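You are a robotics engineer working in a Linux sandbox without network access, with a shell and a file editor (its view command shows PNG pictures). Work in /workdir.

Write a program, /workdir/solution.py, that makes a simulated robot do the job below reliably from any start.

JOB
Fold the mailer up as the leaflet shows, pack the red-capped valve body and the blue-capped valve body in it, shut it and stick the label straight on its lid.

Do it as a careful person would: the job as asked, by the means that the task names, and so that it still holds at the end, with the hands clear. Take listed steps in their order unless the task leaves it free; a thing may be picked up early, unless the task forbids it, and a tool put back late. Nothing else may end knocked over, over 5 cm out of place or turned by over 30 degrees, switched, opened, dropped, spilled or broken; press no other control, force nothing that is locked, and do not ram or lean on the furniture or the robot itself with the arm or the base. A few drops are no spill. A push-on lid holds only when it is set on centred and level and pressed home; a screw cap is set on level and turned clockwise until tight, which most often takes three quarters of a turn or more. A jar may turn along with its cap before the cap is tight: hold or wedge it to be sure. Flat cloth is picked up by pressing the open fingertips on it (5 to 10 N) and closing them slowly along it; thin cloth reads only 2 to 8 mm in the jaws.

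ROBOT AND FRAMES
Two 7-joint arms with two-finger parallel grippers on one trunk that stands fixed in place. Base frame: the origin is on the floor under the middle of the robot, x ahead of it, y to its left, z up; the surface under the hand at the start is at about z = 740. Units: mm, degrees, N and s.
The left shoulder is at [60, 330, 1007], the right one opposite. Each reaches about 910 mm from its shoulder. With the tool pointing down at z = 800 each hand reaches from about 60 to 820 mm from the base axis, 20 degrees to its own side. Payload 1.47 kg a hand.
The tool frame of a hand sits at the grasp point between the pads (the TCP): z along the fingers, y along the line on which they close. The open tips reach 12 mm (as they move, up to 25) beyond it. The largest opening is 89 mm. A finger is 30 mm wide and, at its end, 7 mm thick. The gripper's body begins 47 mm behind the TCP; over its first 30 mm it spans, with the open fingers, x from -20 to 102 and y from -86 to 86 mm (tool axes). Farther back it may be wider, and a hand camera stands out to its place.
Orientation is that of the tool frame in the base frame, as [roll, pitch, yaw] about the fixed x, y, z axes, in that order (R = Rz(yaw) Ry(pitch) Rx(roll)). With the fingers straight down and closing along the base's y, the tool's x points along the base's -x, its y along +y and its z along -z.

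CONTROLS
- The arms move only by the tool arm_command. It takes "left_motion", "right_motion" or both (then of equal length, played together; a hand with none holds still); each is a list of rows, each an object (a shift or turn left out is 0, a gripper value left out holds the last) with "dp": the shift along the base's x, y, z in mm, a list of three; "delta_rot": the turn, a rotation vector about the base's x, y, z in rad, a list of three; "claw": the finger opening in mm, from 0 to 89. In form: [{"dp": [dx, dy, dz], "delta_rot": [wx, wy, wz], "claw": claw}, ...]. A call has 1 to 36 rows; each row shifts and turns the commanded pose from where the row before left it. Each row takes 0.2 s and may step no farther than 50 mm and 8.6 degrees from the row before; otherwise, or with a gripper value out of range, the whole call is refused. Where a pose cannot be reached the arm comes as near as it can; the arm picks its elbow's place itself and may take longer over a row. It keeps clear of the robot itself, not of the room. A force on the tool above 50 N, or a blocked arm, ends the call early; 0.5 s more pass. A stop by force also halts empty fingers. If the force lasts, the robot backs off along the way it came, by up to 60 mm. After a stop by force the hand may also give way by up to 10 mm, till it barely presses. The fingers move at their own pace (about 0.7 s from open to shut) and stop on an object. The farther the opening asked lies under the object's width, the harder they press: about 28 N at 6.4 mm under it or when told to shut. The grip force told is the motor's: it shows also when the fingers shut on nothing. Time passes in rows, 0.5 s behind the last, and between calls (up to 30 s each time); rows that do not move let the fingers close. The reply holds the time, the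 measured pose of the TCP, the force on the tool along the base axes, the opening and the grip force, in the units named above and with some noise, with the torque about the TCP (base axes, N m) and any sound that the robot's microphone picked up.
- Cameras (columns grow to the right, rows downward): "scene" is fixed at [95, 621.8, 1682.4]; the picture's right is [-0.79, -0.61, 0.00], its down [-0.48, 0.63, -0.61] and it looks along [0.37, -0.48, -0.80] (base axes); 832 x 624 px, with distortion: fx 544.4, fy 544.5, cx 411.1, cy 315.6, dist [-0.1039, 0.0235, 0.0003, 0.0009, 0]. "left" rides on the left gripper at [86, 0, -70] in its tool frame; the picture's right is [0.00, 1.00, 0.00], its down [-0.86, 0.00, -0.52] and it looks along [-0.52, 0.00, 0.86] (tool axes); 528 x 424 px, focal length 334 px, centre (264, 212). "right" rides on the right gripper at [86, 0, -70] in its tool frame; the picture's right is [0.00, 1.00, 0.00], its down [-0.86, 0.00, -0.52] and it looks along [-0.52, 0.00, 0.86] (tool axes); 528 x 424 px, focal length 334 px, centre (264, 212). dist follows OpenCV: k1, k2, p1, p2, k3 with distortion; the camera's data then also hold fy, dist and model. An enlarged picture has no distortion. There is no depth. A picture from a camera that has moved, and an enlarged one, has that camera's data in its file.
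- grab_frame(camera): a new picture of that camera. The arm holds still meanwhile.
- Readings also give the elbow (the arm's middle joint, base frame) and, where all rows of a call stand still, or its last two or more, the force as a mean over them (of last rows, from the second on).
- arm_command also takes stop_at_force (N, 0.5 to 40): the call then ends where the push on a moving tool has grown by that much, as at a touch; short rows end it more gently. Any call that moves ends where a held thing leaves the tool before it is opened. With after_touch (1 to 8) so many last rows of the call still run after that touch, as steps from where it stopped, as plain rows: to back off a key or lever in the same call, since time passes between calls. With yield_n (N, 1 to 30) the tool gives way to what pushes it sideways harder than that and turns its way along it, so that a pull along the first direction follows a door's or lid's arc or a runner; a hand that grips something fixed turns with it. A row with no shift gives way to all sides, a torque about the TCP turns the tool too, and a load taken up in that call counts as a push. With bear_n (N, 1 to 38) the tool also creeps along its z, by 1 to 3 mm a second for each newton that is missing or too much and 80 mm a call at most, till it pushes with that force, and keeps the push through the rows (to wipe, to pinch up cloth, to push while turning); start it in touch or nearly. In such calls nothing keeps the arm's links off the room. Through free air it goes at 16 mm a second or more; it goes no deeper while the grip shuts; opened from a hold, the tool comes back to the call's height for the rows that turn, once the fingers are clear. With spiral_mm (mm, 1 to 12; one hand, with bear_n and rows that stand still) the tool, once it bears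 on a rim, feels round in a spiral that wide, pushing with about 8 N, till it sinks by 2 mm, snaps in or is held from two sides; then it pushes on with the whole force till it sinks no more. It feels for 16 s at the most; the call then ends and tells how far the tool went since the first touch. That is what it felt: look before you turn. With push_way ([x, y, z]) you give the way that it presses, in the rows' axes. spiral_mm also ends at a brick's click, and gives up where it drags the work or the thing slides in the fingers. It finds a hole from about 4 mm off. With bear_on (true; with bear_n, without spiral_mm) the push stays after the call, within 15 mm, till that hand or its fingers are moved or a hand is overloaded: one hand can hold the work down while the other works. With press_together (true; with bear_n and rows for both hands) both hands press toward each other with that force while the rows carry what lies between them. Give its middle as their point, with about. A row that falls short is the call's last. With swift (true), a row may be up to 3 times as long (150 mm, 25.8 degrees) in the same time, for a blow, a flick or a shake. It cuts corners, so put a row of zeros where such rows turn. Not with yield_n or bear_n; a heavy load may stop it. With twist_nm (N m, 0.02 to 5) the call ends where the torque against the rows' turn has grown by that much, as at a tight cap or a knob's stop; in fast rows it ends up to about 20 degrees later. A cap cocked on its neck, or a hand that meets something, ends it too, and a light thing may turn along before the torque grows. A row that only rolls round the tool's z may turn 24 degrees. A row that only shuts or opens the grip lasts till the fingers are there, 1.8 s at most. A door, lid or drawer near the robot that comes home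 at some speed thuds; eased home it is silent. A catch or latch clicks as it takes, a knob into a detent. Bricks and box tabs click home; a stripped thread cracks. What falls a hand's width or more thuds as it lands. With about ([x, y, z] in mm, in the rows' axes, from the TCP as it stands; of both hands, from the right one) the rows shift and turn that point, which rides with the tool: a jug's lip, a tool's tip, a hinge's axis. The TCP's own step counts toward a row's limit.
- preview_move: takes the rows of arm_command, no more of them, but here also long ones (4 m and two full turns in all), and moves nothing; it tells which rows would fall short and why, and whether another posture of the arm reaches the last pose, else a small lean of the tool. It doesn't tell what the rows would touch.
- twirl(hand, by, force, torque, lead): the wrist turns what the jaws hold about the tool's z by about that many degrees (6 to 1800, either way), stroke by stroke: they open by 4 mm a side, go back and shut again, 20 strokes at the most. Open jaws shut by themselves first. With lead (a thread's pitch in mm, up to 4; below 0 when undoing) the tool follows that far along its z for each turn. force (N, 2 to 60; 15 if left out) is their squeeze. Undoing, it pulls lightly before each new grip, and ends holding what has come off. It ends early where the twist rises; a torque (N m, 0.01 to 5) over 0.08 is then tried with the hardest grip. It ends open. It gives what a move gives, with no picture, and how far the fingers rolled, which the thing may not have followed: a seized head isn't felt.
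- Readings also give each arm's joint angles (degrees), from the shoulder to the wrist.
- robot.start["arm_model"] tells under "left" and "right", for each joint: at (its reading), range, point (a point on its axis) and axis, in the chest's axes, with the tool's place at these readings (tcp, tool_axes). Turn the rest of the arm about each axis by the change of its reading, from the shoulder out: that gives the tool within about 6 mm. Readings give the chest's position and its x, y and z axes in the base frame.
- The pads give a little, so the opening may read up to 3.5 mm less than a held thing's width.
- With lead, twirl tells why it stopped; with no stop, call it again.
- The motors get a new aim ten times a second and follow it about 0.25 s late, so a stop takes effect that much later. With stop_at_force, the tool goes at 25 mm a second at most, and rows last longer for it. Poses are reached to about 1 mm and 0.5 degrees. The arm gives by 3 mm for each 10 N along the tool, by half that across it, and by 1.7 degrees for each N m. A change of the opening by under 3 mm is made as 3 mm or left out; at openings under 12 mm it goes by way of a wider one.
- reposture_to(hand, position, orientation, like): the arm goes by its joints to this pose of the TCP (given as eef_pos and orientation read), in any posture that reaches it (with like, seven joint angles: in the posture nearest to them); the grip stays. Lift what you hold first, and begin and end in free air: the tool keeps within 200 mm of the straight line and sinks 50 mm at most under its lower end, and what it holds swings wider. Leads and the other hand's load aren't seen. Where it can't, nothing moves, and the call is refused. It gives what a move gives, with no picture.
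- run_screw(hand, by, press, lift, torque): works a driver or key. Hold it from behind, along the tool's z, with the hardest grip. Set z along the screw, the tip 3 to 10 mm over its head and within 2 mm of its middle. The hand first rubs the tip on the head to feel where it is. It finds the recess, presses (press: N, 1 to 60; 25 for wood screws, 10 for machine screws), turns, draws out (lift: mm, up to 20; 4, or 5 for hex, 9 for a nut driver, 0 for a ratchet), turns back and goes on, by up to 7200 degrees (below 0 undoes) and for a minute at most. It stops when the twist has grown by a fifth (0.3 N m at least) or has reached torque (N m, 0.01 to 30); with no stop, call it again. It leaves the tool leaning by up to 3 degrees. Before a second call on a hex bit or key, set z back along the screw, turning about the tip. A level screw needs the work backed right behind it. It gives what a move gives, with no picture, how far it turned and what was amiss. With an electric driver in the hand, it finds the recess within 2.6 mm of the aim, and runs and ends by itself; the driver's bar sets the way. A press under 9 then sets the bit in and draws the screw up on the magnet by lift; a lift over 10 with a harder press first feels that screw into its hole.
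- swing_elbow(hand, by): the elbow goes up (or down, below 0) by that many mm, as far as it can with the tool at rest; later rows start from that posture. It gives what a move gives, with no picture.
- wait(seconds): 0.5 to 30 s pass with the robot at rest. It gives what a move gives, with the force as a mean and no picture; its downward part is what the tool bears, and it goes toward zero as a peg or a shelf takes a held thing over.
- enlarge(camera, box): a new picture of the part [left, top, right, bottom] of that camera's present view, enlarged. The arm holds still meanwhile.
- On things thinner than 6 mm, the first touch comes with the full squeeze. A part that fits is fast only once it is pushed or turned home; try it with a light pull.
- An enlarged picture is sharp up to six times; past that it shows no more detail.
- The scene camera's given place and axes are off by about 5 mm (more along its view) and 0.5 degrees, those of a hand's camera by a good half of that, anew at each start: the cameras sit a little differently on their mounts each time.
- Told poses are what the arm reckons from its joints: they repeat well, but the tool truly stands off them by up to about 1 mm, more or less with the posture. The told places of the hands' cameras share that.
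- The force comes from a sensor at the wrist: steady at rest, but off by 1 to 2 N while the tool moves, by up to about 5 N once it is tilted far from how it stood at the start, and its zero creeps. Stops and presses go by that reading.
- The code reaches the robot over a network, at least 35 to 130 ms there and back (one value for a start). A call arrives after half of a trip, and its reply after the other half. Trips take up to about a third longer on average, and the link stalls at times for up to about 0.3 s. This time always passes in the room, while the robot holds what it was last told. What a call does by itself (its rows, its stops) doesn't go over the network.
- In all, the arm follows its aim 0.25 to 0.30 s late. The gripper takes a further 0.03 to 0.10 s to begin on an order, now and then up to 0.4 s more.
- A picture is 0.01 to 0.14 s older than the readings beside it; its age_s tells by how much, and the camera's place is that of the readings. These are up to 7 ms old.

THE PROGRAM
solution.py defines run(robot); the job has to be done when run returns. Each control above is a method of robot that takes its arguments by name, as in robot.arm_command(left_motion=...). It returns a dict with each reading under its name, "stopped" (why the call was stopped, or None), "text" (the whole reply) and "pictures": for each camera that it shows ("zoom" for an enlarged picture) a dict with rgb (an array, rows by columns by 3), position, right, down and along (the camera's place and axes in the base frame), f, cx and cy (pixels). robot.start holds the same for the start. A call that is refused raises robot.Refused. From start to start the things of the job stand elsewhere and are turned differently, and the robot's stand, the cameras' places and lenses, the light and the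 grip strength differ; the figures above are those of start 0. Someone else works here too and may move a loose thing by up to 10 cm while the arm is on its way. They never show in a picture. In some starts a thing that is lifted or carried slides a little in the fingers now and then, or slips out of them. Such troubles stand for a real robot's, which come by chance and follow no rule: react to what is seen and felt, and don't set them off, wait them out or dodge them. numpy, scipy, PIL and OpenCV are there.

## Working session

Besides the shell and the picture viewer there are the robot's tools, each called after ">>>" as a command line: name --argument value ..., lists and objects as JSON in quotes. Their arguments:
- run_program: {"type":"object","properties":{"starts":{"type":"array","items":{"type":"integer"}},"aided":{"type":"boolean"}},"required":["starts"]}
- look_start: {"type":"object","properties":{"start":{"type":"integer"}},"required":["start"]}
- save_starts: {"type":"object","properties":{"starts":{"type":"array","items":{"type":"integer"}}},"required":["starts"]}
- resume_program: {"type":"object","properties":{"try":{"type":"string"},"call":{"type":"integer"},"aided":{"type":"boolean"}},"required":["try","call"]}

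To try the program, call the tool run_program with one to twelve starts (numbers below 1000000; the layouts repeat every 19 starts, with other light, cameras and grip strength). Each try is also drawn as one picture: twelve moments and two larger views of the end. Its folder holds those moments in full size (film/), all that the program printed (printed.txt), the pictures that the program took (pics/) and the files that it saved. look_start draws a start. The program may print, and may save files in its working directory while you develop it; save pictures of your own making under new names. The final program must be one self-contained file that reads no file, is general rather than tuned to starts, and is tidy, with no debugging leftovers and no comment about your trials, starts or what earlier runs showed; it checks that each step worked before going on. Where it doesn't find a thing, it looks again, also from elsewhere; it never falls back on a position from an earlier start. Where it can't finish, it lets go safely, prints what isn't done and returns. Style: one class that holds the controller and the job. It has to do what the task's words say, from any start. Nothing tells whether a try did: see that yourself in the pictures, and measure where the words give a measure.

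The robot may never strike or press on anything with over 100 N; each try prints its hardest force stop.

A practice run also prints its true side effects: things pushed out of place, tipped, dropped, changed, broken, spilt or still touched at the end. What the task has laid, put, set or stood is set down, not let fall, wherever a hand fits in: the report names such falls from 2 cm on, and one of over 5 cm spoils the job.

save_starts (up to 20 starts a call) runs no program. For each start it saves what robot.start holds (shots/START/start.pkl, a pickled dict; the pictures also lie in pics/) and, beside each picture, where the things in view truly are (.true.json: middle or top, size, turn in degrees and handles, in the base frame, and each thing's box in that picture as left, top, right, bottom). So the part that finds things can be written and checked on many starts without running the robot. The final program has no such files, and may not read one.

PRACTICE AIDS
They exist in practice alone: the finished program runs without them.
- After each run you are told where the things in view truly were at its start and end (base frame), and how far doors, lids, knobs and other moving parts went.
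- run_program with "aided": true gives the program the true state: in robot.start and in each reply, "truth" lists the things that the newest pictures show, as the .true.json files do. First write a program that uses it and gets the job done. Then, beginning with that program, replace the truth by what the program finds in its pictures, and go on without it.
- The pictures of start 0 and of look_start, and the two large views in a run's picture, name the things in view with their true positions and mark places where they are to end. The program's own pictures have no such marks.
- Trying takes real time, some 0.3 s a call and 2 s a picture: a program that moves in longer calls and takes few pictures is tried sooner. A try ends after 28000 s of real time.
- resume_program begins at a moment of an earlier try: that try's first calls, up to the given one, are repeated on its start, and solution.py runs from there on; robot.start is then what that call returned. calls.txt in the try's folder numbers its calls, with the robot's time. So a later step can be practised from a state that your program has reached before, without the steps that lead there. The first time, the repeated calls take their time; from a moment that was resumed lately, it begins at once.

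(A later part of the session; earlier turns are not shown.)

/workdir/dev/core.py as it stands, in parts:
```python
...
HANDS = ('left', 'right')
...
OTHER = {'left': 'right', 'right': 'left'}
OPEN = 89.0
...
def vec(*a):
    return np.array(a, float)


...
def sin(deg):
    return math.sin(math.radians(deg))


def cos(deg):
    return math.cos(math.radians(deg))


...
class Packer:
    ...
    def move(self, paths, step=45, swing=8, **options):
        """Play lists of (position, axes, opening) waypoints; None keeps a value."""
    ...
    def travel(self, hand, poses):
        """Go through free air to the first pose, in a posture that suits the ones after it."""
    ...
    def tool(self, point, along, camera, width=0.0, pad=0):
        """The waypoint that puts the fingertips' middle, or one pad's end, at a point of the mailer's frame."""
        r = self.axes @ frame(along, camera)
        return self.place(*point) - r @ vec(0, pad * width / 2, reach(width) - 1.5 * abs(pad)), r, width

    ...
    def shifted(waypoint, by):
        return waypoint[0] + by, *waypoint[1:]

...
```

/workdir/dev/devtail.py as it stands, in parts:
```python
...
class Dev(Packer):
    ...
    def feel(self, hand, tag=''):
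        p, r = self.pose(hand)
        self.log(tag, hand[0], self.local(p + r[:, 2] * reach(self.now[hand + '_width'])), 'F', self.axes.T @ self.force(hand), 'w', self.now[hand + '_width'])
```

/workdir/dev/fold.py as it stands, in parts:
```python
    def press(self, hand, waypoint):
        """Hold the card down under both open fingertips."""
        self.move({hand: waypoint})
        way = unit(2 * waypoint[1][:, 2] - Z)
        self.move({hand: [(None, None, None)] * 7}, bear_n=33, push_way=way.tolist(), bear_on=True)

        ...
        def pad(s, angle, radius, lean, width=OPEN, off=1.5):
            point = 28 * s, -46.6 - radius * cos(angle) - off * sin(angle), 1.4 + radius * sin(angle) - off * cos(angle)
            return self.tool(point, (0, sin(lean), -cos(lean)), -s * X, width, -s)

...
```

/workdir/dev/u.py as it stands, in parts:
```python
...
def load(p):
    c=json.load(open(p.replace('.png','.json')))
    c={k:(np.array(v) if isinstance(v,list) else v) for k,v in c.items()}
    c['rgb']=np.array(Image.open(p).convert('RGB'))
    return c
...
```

```bash
cd /workdir && cat dev/fold.py dev/devtail.py dev/e2.py dev/mk && cat dev/mock.py && cat dev/u.py && head -c 1500 dev/const.py
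```

```text
    def press(self, hand, waypoint):
        """Hold the card down under both open fingertips."""
        self.move({hand: waypoint})
        way = unit(2 * waypoint[1][:, 2] - Z)
        self.move({hand: [(None, None, None)] * 7}, bear_n=33, push_way=way.tolist(), bear_on=True)

    def front_wall(self):
        def pad(s, angle, radius, lean, width=OPEN, off=1.5):
            point = 28 * s, -46.6 - radius * cos(angle) - off * sin(angle), 1.4 + radius * sin(angle) - off * cos(angle)
            return self.tool(point, (0, sin(lean), -cos(lean)), -s * X, width, -s)

        def plans(pusher):
            s = SIDE[pusher]
            start = pad(s, 0, 85, 2.5, off=-5)
            hold = self.tool((28 * s, 23, 12), (0, -sin(15), -cos(15)), Y, OPEN)
            return {pusher: [self.shifted(start, self.axes @ vec(0, -40, 100)), start, pad(s, 35, 62, 37),
                             pad(s, 60, 62, 46, 14), pad(s, 145, 62, 46, 14)],
                    OTHER[pusher]: [self.shifted(hold, 100 * Z), hold]}

        pusher = max(HANDS, key=lambda h: self.ease(plans(h)))
        holder, s, plan = OTHER[pusher], SIDE[pusher], plans(pusher)
        self.travel(holder, plan[holder])
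        self.press(holder, plan[holder][1])
        self.feel(holder)
        self.travel(pusher, plan[pusher])
        start = plan[pusher][1]
        self.move({pusher: [self.shifted(start, 65 * Z), start]})
        self.move({pusher: self.shifted(start, -9 * Z)}, step=2, stop_at_force=2)
        self.feel(pusher, 'touch')
        level = self.pose(pusher)[0][2]
        near = pad(s, 0, 76, 2.5)
        self.move({pusher: (vec(*near[0][:2], level), near[1], None)}, step=3)
        self.move({pusher: [(None, None, None)] * 6}, bear_n=8, push_way=self.axes[:, 1].tolist())
        self.feel(pusher, 'edge')
        for a, b in ((0, 5), (5, 12), (12, 22), (22, 34)):
            slip = self.pose(pusher)[0] - pad(s, a, 74, 2.5 + a)[0]
            way = self.axes @ vec(0, cos((a + b) / 2), -sin((a + b) / 2))
            self.move({pusher: [self.shifted(pad(s, c, 74, 2.5 + c), slip) for c in np.linspace(a, b, 6)[1:]]},
                      bear_n=8, push_way=way.tolist())
            self.feel(pusher, b)
        self.move({pusher: [pad(s, 42, 64, 40), pad(s, 52, 62, 46), pad(s, 56, 62, 46, 50), pad(s, 60, 62, 46, 14)]}, step=7)
        sweep = [pad(s, a, 62, 46, 14) for a in range(65, 146, 8)]
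        self.move({pusher: sweep}, step=12)
        self.wait(5)
        self.feel(pusher, 'over'); self.feel(holder); self.truth('over')
        away = self.shifted(sweep[5], -60 * sweep[5][1][:, 2])
        self.move({pusher: sweep[-2:4:-1] + [away]}, step=20)
        self.move({h: self.lifted(h, 150) for h in HANDS})
        self.withdraw(*HANDS)
        self.truth('done')

    def wall_grip(self, hand, u, lean=0, angle=90, lift=0, width=0):
        """The waypoint of a hand that pinches the front wall, with that wall at an angle and lifted."""
        s = SIDE[hand]
        tilt = turn(X, 90 - angle)
        return self.tool(vec(u, -46.6, 1.4 + lift) + tilt @ (48 * Z), tilt @ vec(-s * sin(lean), 0, -cos(lean)), -s * X, width)

    def pinch(self, hand, u, lean, later=()):
        over = self.wall_grip(hand, u, lean, 86, width=44)
        self.travel(hand, [self.shifted(over, 80 * Z), over, *later])
        self.move({hand: [over, self.wall_grip(hand, u, lean, 86)]}, step=25)
        self.move({hand: [(None, None, 0), self.wall_grip(hand, u, lean)]})
        self.feel(hand, 'pinch')

    def back_wall(self):
        def finger(angle, u=88):
            slope = np.interp(angle, (45, 100), (24, 33))
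            back = vec(cos(slope) * cos(30), cos(slope) * sin(30), sin(slope))
            inward = vec(0, -sin(angle), cos(angle))
            d = frame(-back, Z).T @ inward
            off = 3.4 + 12 * abs(d[0]) + 7 * abs(d[1])
            return self.tool(vec(u, 46.6 + 58 * cos(angle), 1.4 + 58 * sin(angle)) - off * inward, -back, Z)

        self.move({'left': self.wall_grip('left', -40, 0, 55, 65)}, step=15, swing=5)
        self.truth('lifted')
        sweep = [finger(a) for a in range(45, 146, 10)]
        self.travel('right', [self.shifted(finger(45, 200), 80 * Z), sweep[0], sweep[5], sweep[-1]])
        self.move({'right': [finger(45, 180), sweep[0]]}, step=25)
        self.truth('under')
        self.move({'left': self.wall_grip('left', -40)}, step=12, swing=4)
        self.truth('down')
        hold = self.tool((0, -25, 12), -Z, -Y, OPEN)
        self.move({'left': [(None, None, 40), (None, None, 40), self.lifted('left', 125), self.shifted(hold, 90 * Z)]})
        self.truth('free')
        self.press('left', self.shifted(hold, 2 * Z))
        self.truth('pressed'); self.feel('left')
        for w in sweep[1:]:
            self.move({'right': w}, step=8)
            self.feel('right')
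        self.wait(5)
        self.shot('over')
        self.move({'right': sweep[-2:1:-1] + [finger(65, 200)]}, step=20)
        self.move({h: self.lifted(h, 150) for h in HANDS})
        self.withdraw(*HANDS)
        self.shot('done')


import time
np.set_printoptions(precision=1, suppress=True, linewidth=170)


def MODEL(robot):
    return robot.start.get('arm_model') or ARM


class Dev(Packer):
    T = {}

    def log(self, *a):
        print('%.0f' % self.now['t'], *a)

    def note(self):
        t = [l for l in self.now['text'].split('\n') if l and not l.startswith(('left_', 'right_', 'chest', 't:', 'left joints', 'right joints'))]
        t = [l[:130] for l in t if 'as was asked' not in l and not l.startswith(('Done', 'Motion done', 'stops so far'))]
        if t: self.log('|'.join(t))
        if any('passed its limit' in l or 'blocked' in l for l in t): raise Trouble('force')

    def truth(self, tag='', cam='scene', box=None):
        r = self.robot.enlarge(camera=cam, box=box) if box else self.robot.grab_frame(camera=cam)
        seen = {t['name']: t for t in r.get('truth') or []}
        self.T.update(seen)
        m = seen.get('mailer')
        self.log(tag, m and (m['centre'], m['yaw'], m['tilt']), ' '.join('%s=%.0f' % (''.join(w[0] for w in n.split()[1:]), t['now']) for n, t in sorted(seen.items()) if 'now' in t and abs(t['now']) > .6))

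    def shot(self, tag='', size=170, at=(0, 0, 60)):
        c = self.robot.start['pictures'].get('scene') or SCENE
        d = self.place(*at) - np.array(c['position']); z = d @ c['along']
        x, y = c['cx'] + c['f'] * (d @ c['right']) / z, c['cy'] + c['f'] * (d @ c['down']) / z
        self.truth(tag, box=[int(x - size * .67), int(y - size * .5), int(x + size * .67), int(y + size * .5)])

    def true_frame(self):
        m = self.T['mailer']
        self.origin, self.axes = vec(*m['centre'][:2], TABLE), turn(Z, m['yaw'])
        walls = [self.T[n] for n in ('mailer front wall', 'mailer back wall') if n in self.T]

    def feel(self, hand, tag=''):
        p, r = self.pose(hand)
        self.log(tag, hand[0], self.local(p + r[:, 2] * reach(self.now[hand + '_width'])), 'F', self.axes.T @ self.force(hand), 'w', self.now[hand + '_width'])


def run(robot):
  try:
    b = Dev(robot); b.withdraw('left','right'); b.truth(); b.true_frame()
    b.front_wall(); b.true_frame()
    b.pinch('left', -40, 0)
    b.back_wall()
  except (Trouble, robot.Refused) as e: print('TROUBLE', e)
#!/bin/bash
cd /workdir/dev; cat "$@" > ../solution.py; python3 -m py_compile ../solution.py
"""kinematic stand-in to catch slips in the code before a real try"""
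import sys,pickle,json,glob,numpy as np,runpy
from scipy.spatial.transform import Rotation as Rot
class Refused(Exception): pass
class M:
    Refused=Refused
    def __init__(s,n):
        s.start=pickle.load(open(f'/workdir/shots/{n}/start.pkl','rb')); s.r=dict(s.start); s.T={}
        for f in glob.glob(f'/workdir/shots/{n}/pics/*.true.json'):
            for t in json.load(open(f))['things']: s.T[t['name']]=t
        s.r['text']=''; s.r['truth']=list(s.T.values())
    def rep(s,dt): s.r=dict(s.r); s.r['t']+=dt; return s.r
    def arm_command(s,**k):
        s.r=dict(s.r)
        for h in('left','right'):
            rows=k.get(h+'_motion',[]); assert len(rows)<=36
            for row in rows:
                n=len(rows)
                assert np.linalg.norm(row['dp'])<=50 and np.linalg.norm(row['delta_rot'])<=np.radians(8.6),row
                s.r[h+'_eef_pos']=(np.array(s.r[h+'_eef_pos'])+row['dp']).tolist()
                s.r[h+'_orientation']=(Rot.from_rotvec(row['delta_rot'])*Rot.from_euler('xyz',s.r[h+'_orientation'],degrees=True)).as_euler('xyz',degrees=True).tolist()
                if 'claw' in row: assert 0<=row['claw']<=89; s.r[h+'_width']=row['claw']
        json.dumps(k)
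        s.r["stopped"]="as was asked" if "stop_at_force" in k else None
        return s.rep(.5+.2*n)
    def reposture_to(s,hand,position,orientation,like=None):
        s.r=dict(s.r); s.r[hand+'_eef_pos']=position; s.r[hand+'_orientation']=orientation
        if like: s.r[hand+'_joint angles']=like
        return s.rep(3)
    def wait(s,seconds): return s.rep(seconds)
    def grab_frame(s,camera): return s.r
    def enlarge(s,camera,box): r=dict(s.r); r['pictures']={'zoom':s.start['pictures'][camera]}; return r
if __name__=='__main__':
    g=runpy.run_path('/workdir/solution.py')
    for n in sys.argv[1:] or [0]: g['run'](M(int(n)))
import json,glob,numpy as np,cv2,os
from PIL import Image
def load(p):
    c=json.load(open(p.replace('.png','.json')))
    c={k:(np.array(v) if isinstance(v,list) else v) for k,v in c.items()}
    c['rgb']=np.array(Image.open(p).convert('RGB'))
    return c
def proj(c,P):
    P=np.asarray(P,float)-c['position']
    z=P@c['along']; x=P@c['right']/z; y=P@c['down']/z
    if 'dist' in c:
        k1,k2,p1,p2,k3=c['dist']; r=x*x+y*y; g=1+k1*r+k2*r*r+k3*r**3
        x,y=x*g+2*p1*x*y+p2*(r+2*x*x), y*g+p1*(r+2*y*y)+2*p2*x*y
    return np.stack([c['f']*x+c['cx'],c.get('fy',c['f'])*y+c['cy']],-1),z
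def ray(c,u,v):
    d=c['along']+c['right']*(u-c['cx'])/c['f']+c['down']*(v-c['cy'])/c['f']
    return d/np.linalg.norm(d)
def hit(c,u,v,z):
    d=ray(c,u,v); return c['position']+d*(z-c['position'][2])/d[2]
def ortho(cs,o,ex,ey,xr,yr,s):
    X,Y=np.meshgrid(np.arange(xr[0],xr[1],1/s),np.arange(yr[0],yr[1],1/s))
    P=np.asarray(o)+X[...,None]*np.asarray(ex)+Y[...,None]*np.asarray(ey)
    out=np.zeros(X.shape+(3,),np.uint8)
    for c in cs:
        uv,z=proj(c,P); h,w=c['rgb'].shape[:2]
        ok=(uv[...,0]>1)&(uv[...,0]<w-2)&(uv[...,1]>1)&(uv[...,1]<h-2)&(z>0)
        im=cv2.remap(c['rgb'],uv[...,0].astype('f4'),uv[...,1].astype('f4'),cv2.INTER_CUBIC)
        out[ok]=im[ok]
    return out

ARM={'left': {'at': [37.41, -23.13, -16.28, 126.45, -6.54, 75.97, -156.02], 'range': [[-175.0, 175.0], [-116.0, 118.0], [-175.0, 175.0], [-3.0, 181.0], [-175.0, 175.0], [-95.0, 178.0], [-175.0, 175.0]], 'point': [[60.0, 330.0, 0.0], [60.0, 330.0, 0.0], [-31.4, 399.9, 269.4], [14.3, 383.5, 289.2], [338.6, 248.9, 280.7], [338.6, 248.9, 280.7], [408.0, 218.1, 183.6]], 'axis': [[0.0, 0.0, -1.0], [0.6076, 0.7943, 0.0], [0.312, -0.2387, -0.9196], [0.3784, 0.9191, -0.1101], [-0.8864, 0.3941, 0.2431], [0.4063, 0.9137, 0.0003], [0.0005, -0.0006, 1.0]], 'slides': [False, False, False, False, False, False, False], 'tcp': [407.9, 218.2, 33.8], 'tool_axes': [[-1.0, 0.0, 0.0005], [0.0, 1.0, 0.0006], [-0.0005, 0.0006, -1.0]]}, 'right': {'at': [55.78, -10.9, -26.2, 113.11, -5.0, 76.81, -148.81], 'range': [[-175.0, 175.0], [-116.0, 118.0], [-175.0, 175.0], [-3.0, 181.0], [-175.0, 175.0], [-95.0, 178.0], [-175.0, 175.0]], 'point': [[60.0, -330.0, 0.0], [60.0, -330.0, 0.0], [28.8, -375.8, 287.7], [74.0, -350.6, 296.6], [378.0, -174.8, 293.2], [378.0, -174.8, 293.2], [443.0, -135.7, 196.1]], 'axis': [[0.0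, 0.0, 1.0], [-0.8269, 0.5623, 0.0], [-0.1064, -0.1564, 0.982], [-0.4982, 0.863, 0.0835], [0.8332, 0.5032, -0.2293], [-0.5172, 0.8558, -0.0014], [-0.0003, -0.0018, -1.0]], 'slides': [False, False, False, False, False, False, False], 'tcp': [443.0, -135.9, 46.4], 'tool_axes': [[-1.0, 0.0008, 0.0003], [0.0008, 1.0, -0.0018], [-0.0003, -0.0018, -1.0]]}}
SCENE={'position': [95.0, 621.8, 1682.4], 'r
```

View /workdir/start0/pics/000_scene.png

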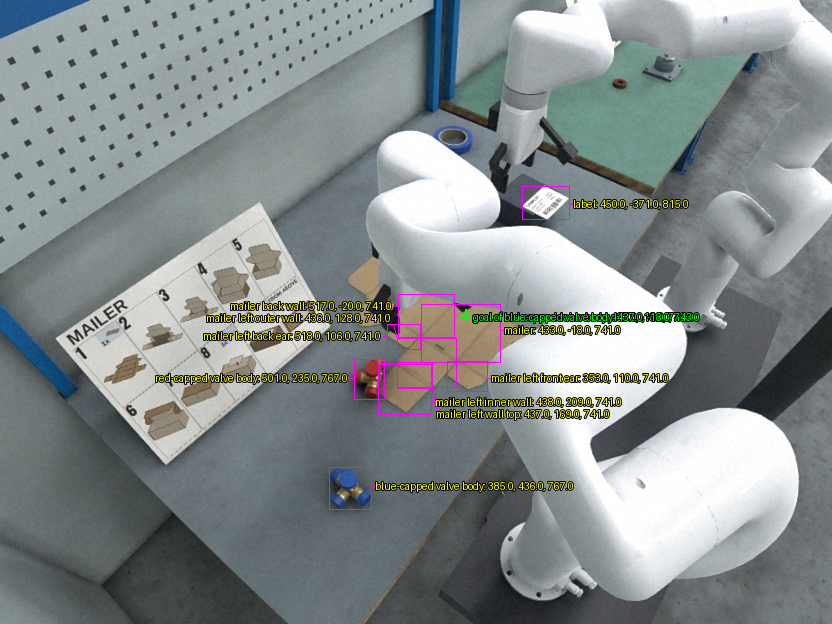

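```bash
cd /workdir && ls runs runs/024_start0 runs/024_start0/film; cat runs/024_start0/printed.txt; cat runs/024_start0/calls.txt | cut -c1-200; python3 -c "
import json
for t in json.load(open('shots/0/pics/000_scene.true.json'))['things']: print(t)" 2>/dev/null | cut -c1-330 || ls shots/0/pics
```

```text
runs:
002_start7
003_start7
004_start0
005_start0
006_start0
007_start0
008_start0
009_start0
010_start0
011_start0
012_start0
013_start0
014_start0
015_start0
016_start0
017_start0
018_start0
019_start0
020_start0
021_start0
022_start0
023_start0
024_start0

runs/024_start0:
calls.txt
film
film.png
pics
printed.txt
solution.py

runs/024_start0/film:
00_0s.png
01_0s.png
02_2s.png
03_2s.png
04_2s.png
05_7s.png
06_7s.png
07_12s.png
08_12s.png
09_12s.png
10_12s.png
11_12s.png
2  ([433.0, -18.0, 741.0], -91.0, 0) 
2 ease 23 22 120
2 ease 22 23 121
2 travel left 22 [41.6 29.9 -2.4 92.1 11.1 70.2 33.5]
10  l [29.9 22.5  5.2] F [-7.4 -7.  33.4] w 89.5
10 travel right 23 [ 47.6  -9.    2.7 146.7  -2.3  40.7 -37.1]
12 the left wrist leant on something, up to 27 N|stopped (left hand): the arm was blocked (hand on something outside); the commanded pose is now the measured one
TROUBLE force
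1 1.6 s arm_command
2 1.6 s grab_frame
3 6.7 s reposture_to
4 7.9 s arm_command
5 9.8 s arm_command
6 12.2 s reposture_to
{'name': 'mailer', 'centre': [433.0, -18.0, 741.0], 'size': [216.0, 93.0, 3.0], 'yaw': -91.0, 'tilt': 0, 'foot_top_z': [740.0, 743.0], 'box': [421, 304, 500, 362]}
{'name': 'red-capped valve body', 'centre': [501.0, 235.0, 767.0], 'size': [78.0, 54.0, 54.0], 'yaw': 120.0, 'tilt': 0, 'foot_top_z': [740.0, 794.0], 'box': [354, 359, 384, 399]}
{'name': 'mailer inside', 'top': [437.0, -18.0, 743.0], 'size': [172.0, 66.0], 'yaw': -91.0}
{'name': 'blue-capped valve body', 'centre': [385.0, 436.0, 767.0], 'size': [78.0, 54.0, 54.0], 'yaw': 178.0, 'tilt': 0, 'foot_top_z': [740.0, 794.0], 'box': [329, 467, 371, 509]}
{'name': 'label', 'centre': [450.0, -371.0, 815.0], 'size': [100.0, 70.0, 0.0], 'yaw': -93.0, 'tilt': 0, 'foot_top_z': [815.0, 816.0], 'box': [522, 186, 569, 219]}
{'name': 'mailer left inner wall', 'centre': [438.0, 209.0, 741.0], 'handles': [[439.0, 239.0, 741.0]], 'moves': 'turns', 'axis': [1.0, -0.02, 0.0], 'pivot': [437.0, 172.0, 741.0], 'now': -0.0, 'shut_open': [90.0, 0.0], 'box': [378, 364, 431, 414]}
{'name': 'mailer left wall top', 'centre': [437.0, 169.0, 741.0], 'moves': 'turns', 'axis': [1.0, -0.02, 0.0], 'pivot': [437.0, 166.0, 741.0], 'now': -0.0, 'shut_open': [90.0, 0.0], 'box': [397, 362, 432, 388]}
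{'name': 'mailer right outer wall', 'centre': [429.0, -164.0, 741.0], 'moves': 'turns', 'axis': [-1.0, 0.02, 0.0], 'pivot': [430.0, -126.0, 741.0], 'now': -0.0, 'shut_open': [90.0, 0.0]}
{'name': 'mailer left outer wall', 'centre': [436.0, 128.0, 741.0], 'moves': 'turns', 'axis': [1.0, -0.02, 0.0], 'pivot': [435.0, 91.0, 741.0], 'now': -0.0, 'shut_open': [90.0, 0.0], 'box': [397, 338, 456, 387]}
{'name': 'mailer right back ear', 'centre': [512.0, -145.0, 741.0], 'handles': [[508.0, -159.0, 741.0]], 'moves': 'turns', 'axis': [-1.0, 0.02, 0.0], 'pivot': [515.0, -125.0, 741.0], 'now': 0.0, 'shut_open': [90.0, 0.0]}
{'name': 'mailer right wall top', 'centre': [428.0, -204.0, 741.0], 'moves': 'turns', 'axis': [-1.0, 0.02, 0.0], 'pivot': [428.0, -201.0, 741.0], 'now': 0.0, 'shut_open': [90.0, 0.0]}
{'name': 'mailer left front ear', 'centre': [353.0, 110.0, 741.0], 'handles': [[357.0, 124.0, 741.0]], 'moves': 'turns', 'axis': [1.0, -0.02, 0.0], 'pivot': [351.0, 89.0, 741.0], 'now': -0.0, 'shut_open': [90.0, 0.0], 'box': [447, 361, 487, 391]}
{'name': 'mailer right front ear', 'centre': [347.0, -141.0, 741.0], 'handles': [[350.0, -155.0, 741.0]], 'moves': 'turns', 'axis': [-1.0, 0.02, 0.0], 'pivot': [345.0, -120.0, 741.0], 'now': -0.0, 'shut_open': [90.0, 0.0]}
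{'name': 'mailer right inner wall', 'centre': [427.0, -244.0, 741.0], 'handles': [[426.0, -274.0, 741.0]], 'moves': 'turns', 'axis': [-1.0, 0.02, 0.0], 'pivot': [428.0, -208.0, 741.0], 'now': 0.0, 'shut_open': [90.0, 0.0]}
{'name': 'mailer left back ear', 'centre': [518.0, 106.0, 741.0], 'handles': [[515.0, 120.0, 741.0]], 'moves': 'turns', 'axis': [1.0, -0.02, 0.0], 'pivot': [520.0, 85.0, 741.0], 'now': 0.0, 'shut_open': [90.0, 0.0], 'box': [387, 324, 420, 349]}
{'name': 'mailer back wall', 'centre': [517.0, -20.0, 741.0], 'moves': 'turns', 'axis': [-0.02, -1.0, 0.0], 'pivot': [479.0, -19.0, 741.0], 'now': -0.0, 'shut_open': [90.0, 0.0], 'box': [398, 294, 454, 337]}
```

View /workdir/runs/024_start0/film/11_12s.png

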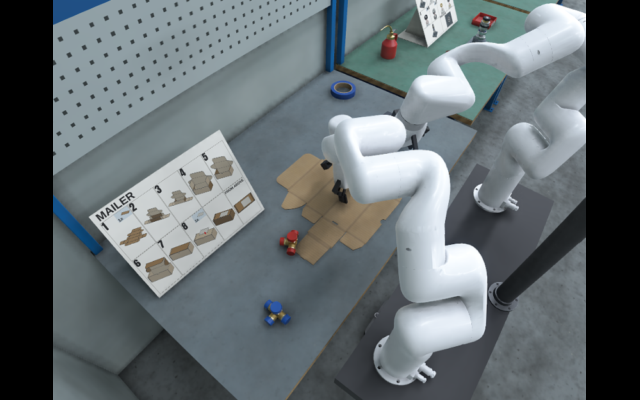

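```bash
cd /workdir && ls runs/00[23]_start7/pics runs/004_start0/pics runs/005_start0/pics | head -80; ls /tmp/*.png | head -40
```

```text
runs/002_start7/pics:
000_left.json
000_left.png
000_right.json
000_right.png
000_scene.json
000_scene.png
001_zoom.json
001_zoom.png

runs/003_start7/pics:
000_left.json
000_left.png
000_right.json
000_right.png
000_scene.json
000_scene.png
001_zoom.json
001_zoom.png
002_zoom.json
002_zoom.png
003_zoom.json
003_zoom.png
004_zoom.json
004_zoom.png
005_zoom.json
005_zoom.png
006_zoom.json
006_zoom.png
007_zoom.json
007_zoom.png
008_zoom.json
008_zoom.png
009_zoom.json
009_zoom.png
010_zoom.json
010_zoom.png
011_zoom.json
011_zoom.png
012_zoom.json
012_zoom.png
013_zoom.json
013_zoom.png
014_zoom.json
014_zoom.png
015_zoom.json
015_zoom.png
016_zoom.json
016_zoom.png
017_zoom.json
017_zoom.png
018_zoom.json
018_zoom.png
019_zoom.json
019_zoom.png
020_zoom.json
020_zoom.png
021_zoom.json
021_zoom.png
022_zoom.json
022_zoom.png
023_zoom.json
023_zoom.png
024_zoom.json
024_zoom.png
025_zoom.json
025_zoom.png
026_zoom.json
026_zoom.png
027_zoom.json
027_zoom.png

runs/004_start0/pics:
000_left.json
000_left.png
000_right.json
000_right.png
000_scene.json
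000_scene.png
002_right.json
/tmp/lay.png
/tmp/leaf.png
/tmp/m.png
/tmp/m0.png
/tmp/m1.png
/tmp/o.png
```

View /tmp/leaf.png

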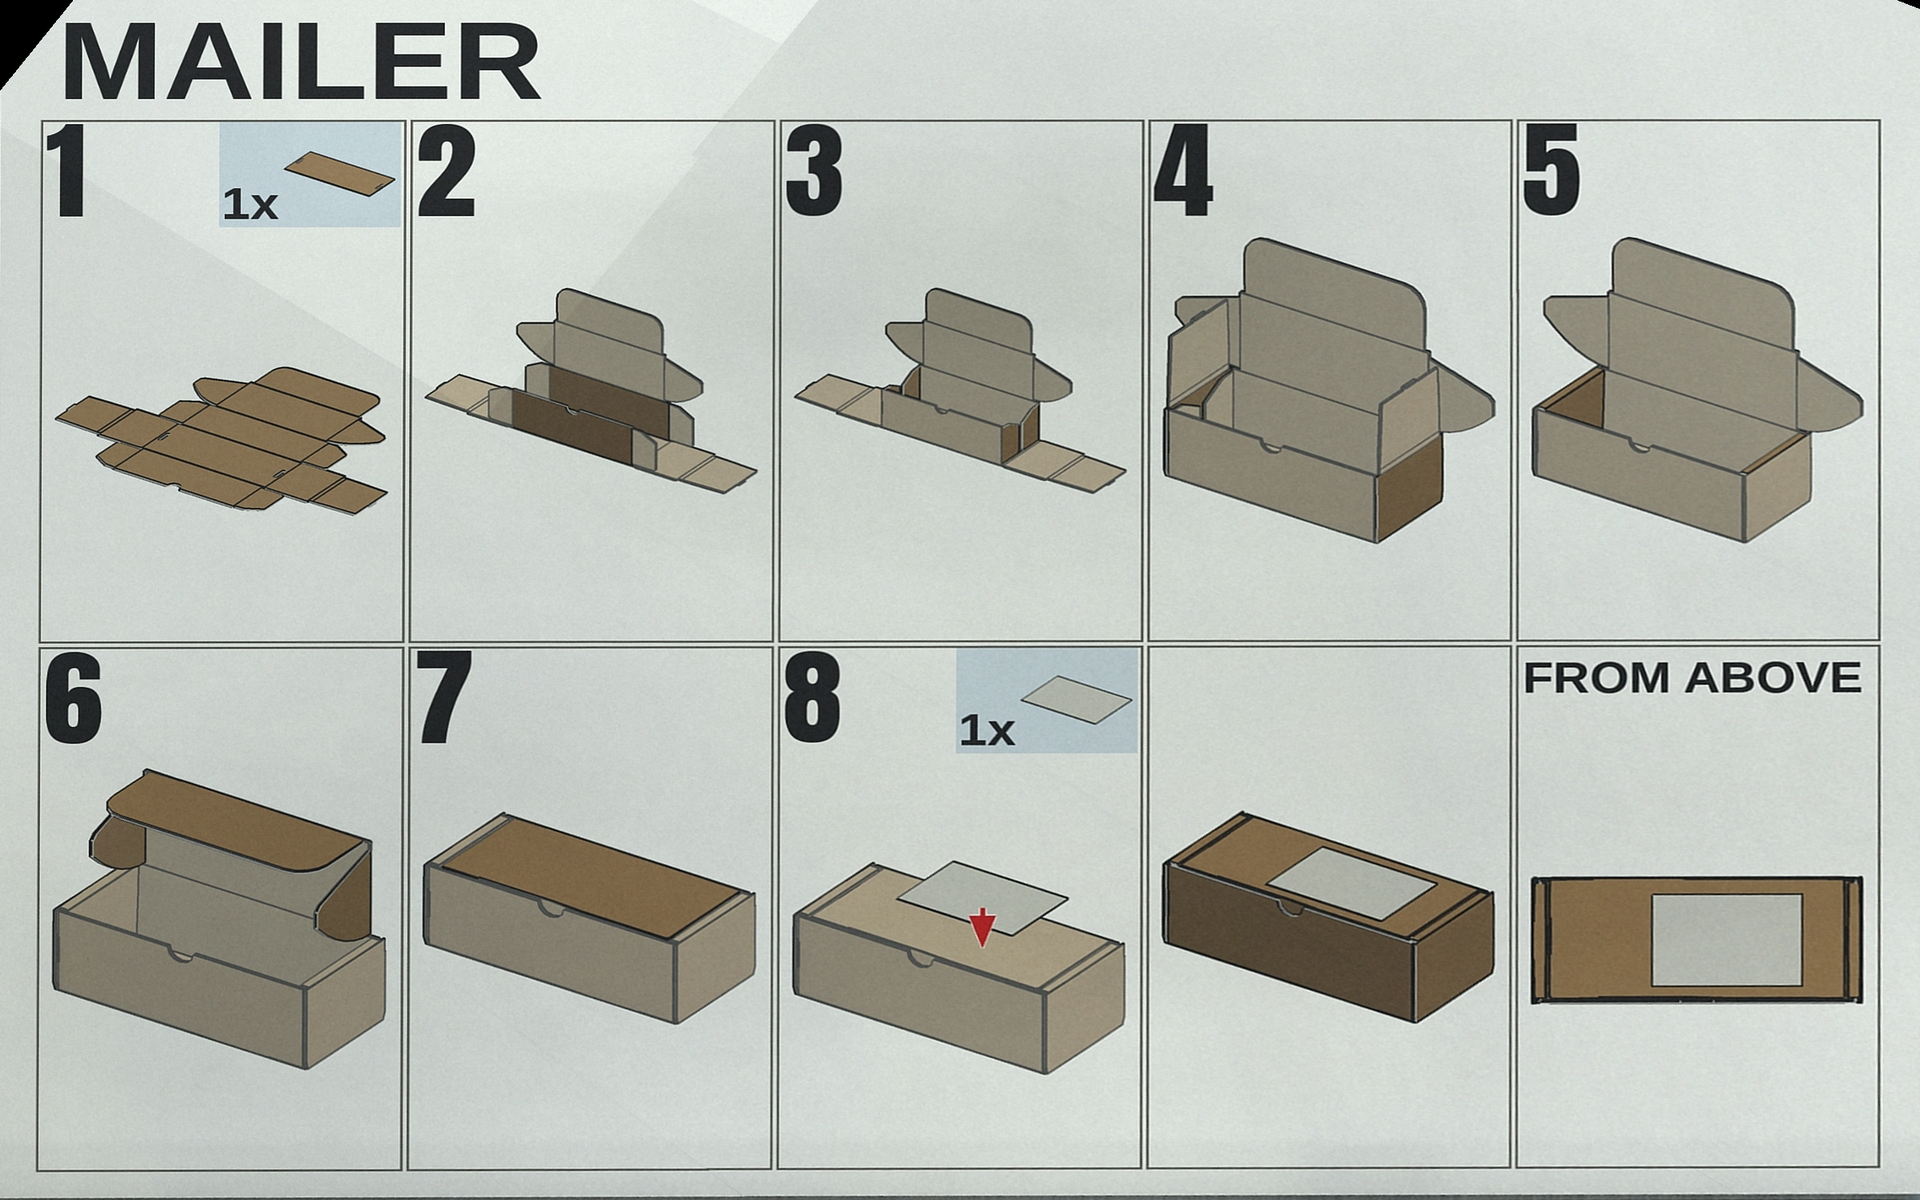

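View /tmp/lay.png

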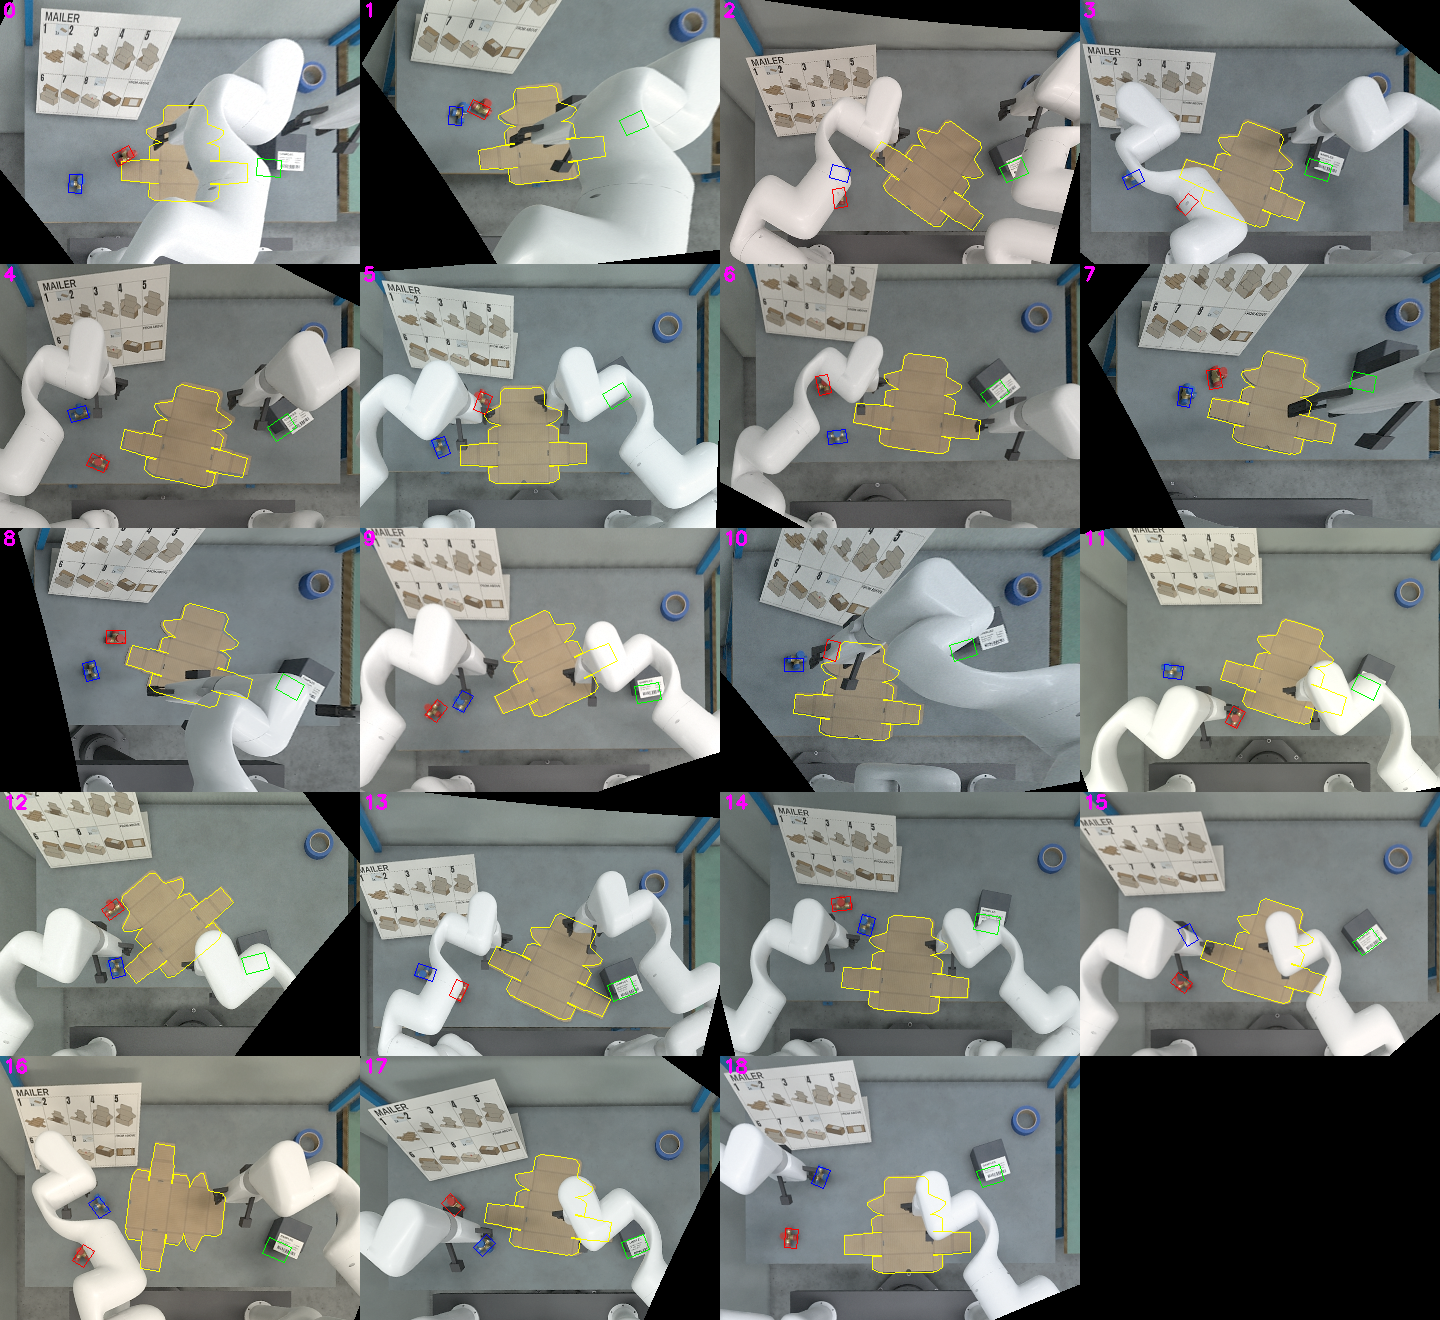

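```bash
cd /workdir && python3 - <<'E'
s=open('dev/fold.py').read()
s=s.replace("""            hold = self.tool((28 * s, 23, 12), (0, -sin(15), -cos(15)), Y, OPEN)
            return {pusher: [self.shifted(start, self.axes @ vec(0, -40, 100)), start, pad(s, 35, 62, 37),
                             pad(s, 60, 62, 46, 14), pad(s, 145, 62, 46, 14)],
                    OTHER[pusher]: [self.shifted(hold, 100 * Z), hold]}
""","""            hold = self.tool((-6 * s, 24, 12), (0, -sin(17), -cos(17)), Y, OPEN)
            return {pusher: [self.shifted(start, vec(0, -130 * s, 160)), start, pad(s, 35, 62, 37),
                             pad(s, 60, 62, 46, 14), pad(s, 145, 62, 46, 14)],
                    OTHER[pusher]: [self.shifted(hold, vec(0, 60 * s, 130)), hold]}
""")
s=s.replace("""        self.travel(holder, plan[holder])
        self.press(holder, plan[holder][1])
        self.feel(holder)
        self.travel(pusher, plan[pusher])
        start = plan[pusher][1]
        self.move({pusher: [self.shifted(start, 65 * Z), start]})
""","""        self.travel(pusher, plan[pusher])
        self.travel(holder, plan[holder])
        self.move({h: self.shifted(plan[h][1], 90 * Z) for h in HANDS})
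        self.press(holder, plan[holder][1])
        self.feel(holder)
        start = plan[pusher][1]
        self.move({pusher: start})
""")
open('dev/fold.py','w').write(s)
E
dev/mk core.py fold.py devtail.py const.py e2.py; python3 dev/mock.py 0 2 3 9 10 12 16 | grep -E 'ease|travel|Err|Trace'
```

```text
2 ease 23 22 143
2 ease 22 24 145
2 travel right 24 [ 27.9 -27.2   1.4 151.5  -0.7  53.5 -59.4]
4 travel left 22 [ 33.2  19.4  -2.1 102.7   9.6  73.   26.1]
39 travel left 24 [ 45.7  -1.1  -1.  131.9  -3.8  46.3 -43.7]
47 travel right 24 [ -17.    43.6    7.8   88.1   41.4   97.5 -141.9]
2 ease 20 23 169
2 ease 22 17 104
2 travel left 20 [ 39.9 -21.3   2.6 146.9   0.9  51.9 -84.2]
5 travel right 23 [  3.   -7.2  11.6 136.5  16.3  62.6  41.3]
39 travel left 25 [ 52.2   4.8   0.2 125.1  -1.6  46.2 -72.6]
47 travel right 8 [ -39.7    6.6   -4.1  145.5   46.8   84.7 -158.5]
2 ease -248 22 169
2 ease 23 23 122
2 travel right 23 [ 48.3 -21.4   6.5 146.6  -0.1  54.1 -15.7]
5 travel left 23 [ 28.3   1.5   1.5 126.    3.   69.3   8.4]
40 travel left 20 [ 48.8 -25.1 -10.9 154.7  -8.1  46.5 -65.9]
48 travel right 15 [  -8.8    9.2    1.8  142.7   63.8   76.3 -152.4]
1 ease 23 23 80
1 ease 22 16 169
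1 travel right 16 [  30.1  -11.9  -19.6  137.9   -4.3   51.  -101.6]
4 travel left 22 [29.9 33.5 -2.4 82.1 15.3 75.5 47.5]
39 travel left 24 [ 41.6  19.    3.9 105.5  -6.2  54.4 -16.2]
47 travel right -447 [ -13.2   81.4   39.9   25.4    4.1  122.4 -125.7]
2 ease -1036 22 169
2 ease 23 23 121
2 travel right 23 [ 53.1  -4.1   3.6 130.1  -2.4  52.8 -26.8]
5 travel left 23 [ 14.4  -0.   -2.2 127.7   2.2  69.2   6.1]
40 travel left 15 [ 33.8 -31.4 -13.2 158.8 -10.7  48.5 -65.9]
48 travel right 23 [   1.5   31.5    9.5  109.7   59.7   77.3 -140. ]
2 ease 23 11 52
2 ease 22 24 169
2 travel right 24 [  20.9   -0.1   -5.3  125.9    1.3   51.9 -115.2]
4 travel left 22 [22.2 28.5 -2.9 90.2 16.9 71.  52.6]
39 travel left 24 [ 35.9  16.7   3.3 108.6  -6.   54.2  -7.5]
47 travel right -694 [  -6.2   72.2   34.7   42.7    2.6  112.1 -128.4]
2 ease -25 21 169
2 ease 22 -398 33
2 travel left -25 [  9.5   8.4  -8.3 115.    4.4  57.  171.9]
5 travel right 21 [ 34.3  15.1  -1.1 114.   20.2  41.4 116.1]
39 travel left 2 [   8.8   17.1   11.4  108.4    0.7   53.9 -167.7]
47 travel right 20 [ 88.1  28.6   3.  156.1  66.3 -69.1   4. ]
```

```bash
cd /workdir && sed -i 's/point = 28 \* s, -46.6/point = 45 * s, -46.6/' dev/fold.py && dev/mk core.py fold.py devtail.py const.py e2.py; python3 dev/mock.py 0 3 10 | grep -E 'ease|Err|Trace'
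```

```text
2 ease 23 22 154
2 ease 22 24 156
2 ease -361 22 173
2 ease 23 23 131
2 ease -697 22 173
2 ease 23 23 130
```

>>> run_program --starts '[0]' --aided true

```text
start 0: the program ran to its end; ended at 61 s after 32 calls; force stops 1, the hardest at 50 N; side effects: fo box front is still touched; fo label feed is still touched; picture: runs/025_start0/film.png
truly, at the start (base frame, mm): mailer middle [433.0, -18.0, 741.0], turned -91.0 degrees; red-capped valve body middle [501.0, 235.0, 767.0], turned 120.0 degrees; mailer inside top [437.0, -18.0, 743.0], turned -91.0 degrees; blue-capped valve body middle [385.0, 436.0, 767.0], turned 178.0 degrees; label middle [450.0, -371.0, 815.0], turned -93.0 degrees; mailer left inner wall middle [438.0, 209.0, 741.0], turned to -0.0 degrees (shut 90.0, open 0.0); mailer left wall top middle [437.0, 169.0, 741.0], turned to -0.0 degrees (shut 90.0, open 0.0); mailer right outer wall middle [429.0, -164.0, 741.0], turned to -0.0 degrees (shut 90.0, open 0.0); mailer left outer wall middle [436.0, 128.0, 741.0], turned to -0.0 degrees (shut 90.0, open 0.0); mailer right back ear middle [512.0, -145.0, 741.0], turned to 0.0 degrees (shut 90.0, open 0.0); mailer right wall top middle [428.0, -204.0, 741.0], turned to 0.0 degrees (shut 90.0, open 0.0); mailer left front ear middle [353.0, 110.0, 741.0], turned to -0.0 degrees (shut 90.0, open 0.0); mailer right front ear middle [347.0, -141.0, 741.0], turned to -0.0 degrees (shut 90.0, open 0.0); mailer right inner wall middle [427.0, -244.0, 741.0], turned to 0.0 degrees (shut 90.0, open 0.0); mailer left back ear middle [518.0, 106.0, 741.0], turned to 0.0 degrees (shut 90.0, open 0.0); mailer back wall middle [517.0, -20.0, 741.0], turned to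 -0.0 degrees (shut 90.0, open 0.0)
truly, at the end (base frame, mm): mailer middle [436.0, -20.0, 798.0], turned -91.0 degrees; red-capped valve body middle [503.0, 237.0, 767.0], turned 120.0 degrees; mailer inside top [440.0, -20.0, 798.0], turned -91.0 degrees; blue-capped valve body middle [385.0, 436.0, 767.0], turned 178.0 degrees; label middle [450.0, -371.0, 815.0], turned -93.0 degrees; mailer front wall middle [369.0, -18.0, 838.0], turned to 43.3 degrees (shut 90.0, open 0.0); mailer right back ear middle [515.0, -147.0, 781.0], turned to 0.2 degrees (shut 90.0, open 0.0); mailer right lid wing middle [595.0, -147.0, 765.0], turned to 0.0 degrees (shut 90.0, open 0.0); mailer left front ear middle [372.0, 107.0, 836.0], turned to -0.9 degrees (shut 90.0, open 0.0); mailer right wall top middle [433.0, -207.0, 798.0], turned to -0.0 degrees (shut 90.0, open 0.0); mailer right inner wall middle [432.0, -247.0, 799.0], turned to 0.0 degrees (shut 90.0, open 0.0); mailer right outer wall middle [434.0, -166.0, 798.0], turned to -0.0 degrees (shut 90.0, open 0.0); mailer left outer wall middle [438.0, 126.0, 795.0], turned to -3.1 degrees (shut 90.0, open 0.0); label feeder middle [498.0, -374.0, 777.0], turned -93.0 degrees; mailer right front ear middle [368.0, -144.0, 837.0], turned to -0.9 degrees (shut 90.0, open 0.0); mailer left wall top middle [439.0, 167.0, 792.0], turned to -2.1 degrees (shut 90.0, open 0.0)
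truly, parts that move: mailer left inner wall turns from 90 (shut) to 0 (open) degrees: -0 at the start, -2.4 to 0.1 on the way, -2.4 at the end; mailer left wall top turns from 90 (shut) to 0 (open) degrees: -0 at the start, -2.6 to -0 on the way, -2.1 at the end; mailer right outer wall turns from 90 (shut) to 0 (open) degrees: -0 at the start, -0 to 0.5 on the way, -0 at the end; mailer left outer wall turns from 90 (shut) to 0 (open) degrees: -0 at the start, -4.5 to 0.1 on the way, -3.1 at the end; mailer right back ear turns from 90 (shut) to 0 (open) degrees: 0 at the start, 0 to 0.2 on the way, 0.2 at the end; mailer right wall top turns from 90 (shut) to 0 (open) degrees: 0 at the start, 0 to 0 on the way, -0 at the end; mailer left front ear turns from 90 (shut) to 0 (open) degrees: -0 at the start, -7.9 to -0 on the way, -0.9 at the end; mailer right front ear turns from 90 (shut) to 0 (open) degrees: -0 at the start, -7.9 to -0 on the way, -0.9 at the end
2  ([433.0, -18.0, 741.0], -91.0, 0) 
2 ease 23 22 154
2 ease 22 23 156
2 travel right 23 [ 25.4 -29.1   1.2 152.9  -0.7  54.  -62.1]
5 travel left 22 [ 33.2  19.4  -2.1 102.7   9.6  73.   26.1]
14  l [-4.5 23.5  5.9] F [-6.9 -6.8 34.4] w 89.5
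18 touch r [ 44.9 -87.3   1.8] F [-0.1 -0.   0. ] w 88.9
21 edge r [ 46.5 -74.7   1.1] F [ 1.1 -9.5  4.8] w 89.1
22 5 r [ 47.3 -73.6  10.3] F [ 1.8 -8.4 -0.9] w 88.9
24 12 r [ 48.1 -72.1  24.1] F [ 1.6 -8.6 -1.5] w 89.1
26 22 r [ 48.6 -70.6  42.4] F [  2.4 -11.3  -0.7] w 89.1
27 34 r [ 48.5 -66.8  63.8] F [  2.9 -10.1   1.1] w 89.1
30 SHORT right [3.3 1.7 4. ] [50.0, -2.3, 7.1, 154.9, -91.9, 37.7, 51.1]
38 over r [44.   8.  43.5] F [-0.3 -4.4  4.3] w 14.1
38  l [-3.9 30.4  5.6] F [-4.1  2.7 32.1] w 90.0
38 over ([440.0, -20.0, 741.0], -90.0, 0) fw=139 lfe=-8 rfe=-8
42 SHORT left [ -4.6   2.6 -10. ] [36.3, 25.7, 0.4, 95.9, 10.1, 72.7, 31.6]
45 done ([437.0, -19.0, 742.0], -91.0, 0) lfe=-1 rfe=-1
45 travel left 24 [ 45.2  -0.4  -0.8 131.2  -3.8  46.4 -44. ]
52 pinch l [-40.3 -46.8  49.3] F [-0.4  0.1  0.2] w 2.9
54 lifted ([436.0, -20.0, 798.0], -91.0, 12) fw=44 lfe=-1 liw=-2 low=-4 lwt=-3 rfe=-1
54 travel right 23 [ -15.5   44.3    5.9   86.7   42.3   98.6 -142.1]
61 stopped in row 6 (right hand): the force on the tool passed its limit at 50 N (the readings are from after the stop); the commande
TROUBLE force
```

```bash
cd /workdir && tail -12 runs/025_start0/calls.txt; grep -h -A0 -o '"name": "label feeder"[^}]*' shots/[2-6]/pics/*.true.json | cut -c1-160 | head -4; python3 - <<'E'
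import json,glob
for n in (2,4):
  for f in glob.glob(f'/workdir/shots/{n}/pics/*scene.true.json'):
    for t in json.load(open(f))['things']:
        if 'mailer' not in t['name']: print(t)
E
```

```text
21 41.7 s arm_command
22 45.1 s arm_command
23 45.1 s grab_frame
24 47.2 s arm_command
25 48.9 s reposture_to
26 51.3 s arm_command
27 52.2 s arm_command
28 54.2 s arm_command
29 54.3 s grab_frame
30 56.2 s arm_command
31 59.6 s reposture_to
32 61.2 s arm_command
"name": "label feeder", "centre": [483.0, -454.0, 777.0], "size": [120.0, 118.0, 75.0], "yaw": -66.0, "tilt": 0, "foot_top_z": [740.0, 815.0]
--
"name": "label feeder", "centre": [483.0, -454.0, 777.0], "size": [120.0, 118.0, 75.0], "yaw": -66.0, "tilt": 0, "foot_top_z": [740.0, 815.0], "box": [0, 0, 240
--
{'name': 'red-capped valve body', 'centre': [325.0, 251.0, 767.0], 'size': [78.0, 54.0, 54.0], 'yaw': -172.0, 'tilt': 0, 'foot_top_z': [740.0, 794.0], 'box': [331, 354, 347, 379]}
{'name': 'blue-capped valve body', 'centre': [427.0, 250.0, 767.0], 'size': [78.0, 54.0, 54.0], 'yaw': -104.0, 'tilt': 0, 'foot_top_z': [740.0, 794.0], 'box': [340, 290, 349, 301]}
{'name': 'label', 'centre': [440.0, -474.0, 815.0], 'size': [100.0, 70.0, 0.0], 'yaw': -66.0, 'tilt': 0, 'foot_top_z': [815.0, 816.0], 'box': [689, 226, 720, 277]}
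{'name': 'label feeder', 'centre': [483.0, -454.0, 777.0], 'size': [120.0, 118.0, 75.0], 'yaw': -66.0, 'tilt': 0, 'foot_top_z': [740.0, 815.0], 'box': [649, 185, 722, 275]}
{'name': 'red-capped valve body', 'centre': [320.0, 342.0, 767.0], 'size': [78.0, 54.0, 54.0], 'yaw': 66.0, 'tilt': 0, 'foot_top_z': [740.0, 794.0], 'box': [297, 367, 336, 394]}
{'name': 'blue-capped valve body', 'centre': [525.0, 424.0, 767.0], 'size': [78.0, 54.0, 54.0], 'yaw': 106.0, 'tilt': 0, 'foot_top_z': [740.0, 794.0], 'box': [230, 304, 264, 336]}
{'name': 'label', 'centre': [468.0, -425.0, 815.0], 'size': [100.0, 70.0, 0.0], 'yaw': -55.0, 'tilt': 0, 'foot_top_z': [815.0, 816.0], 'box': [563, 147, 607, 187]}
```

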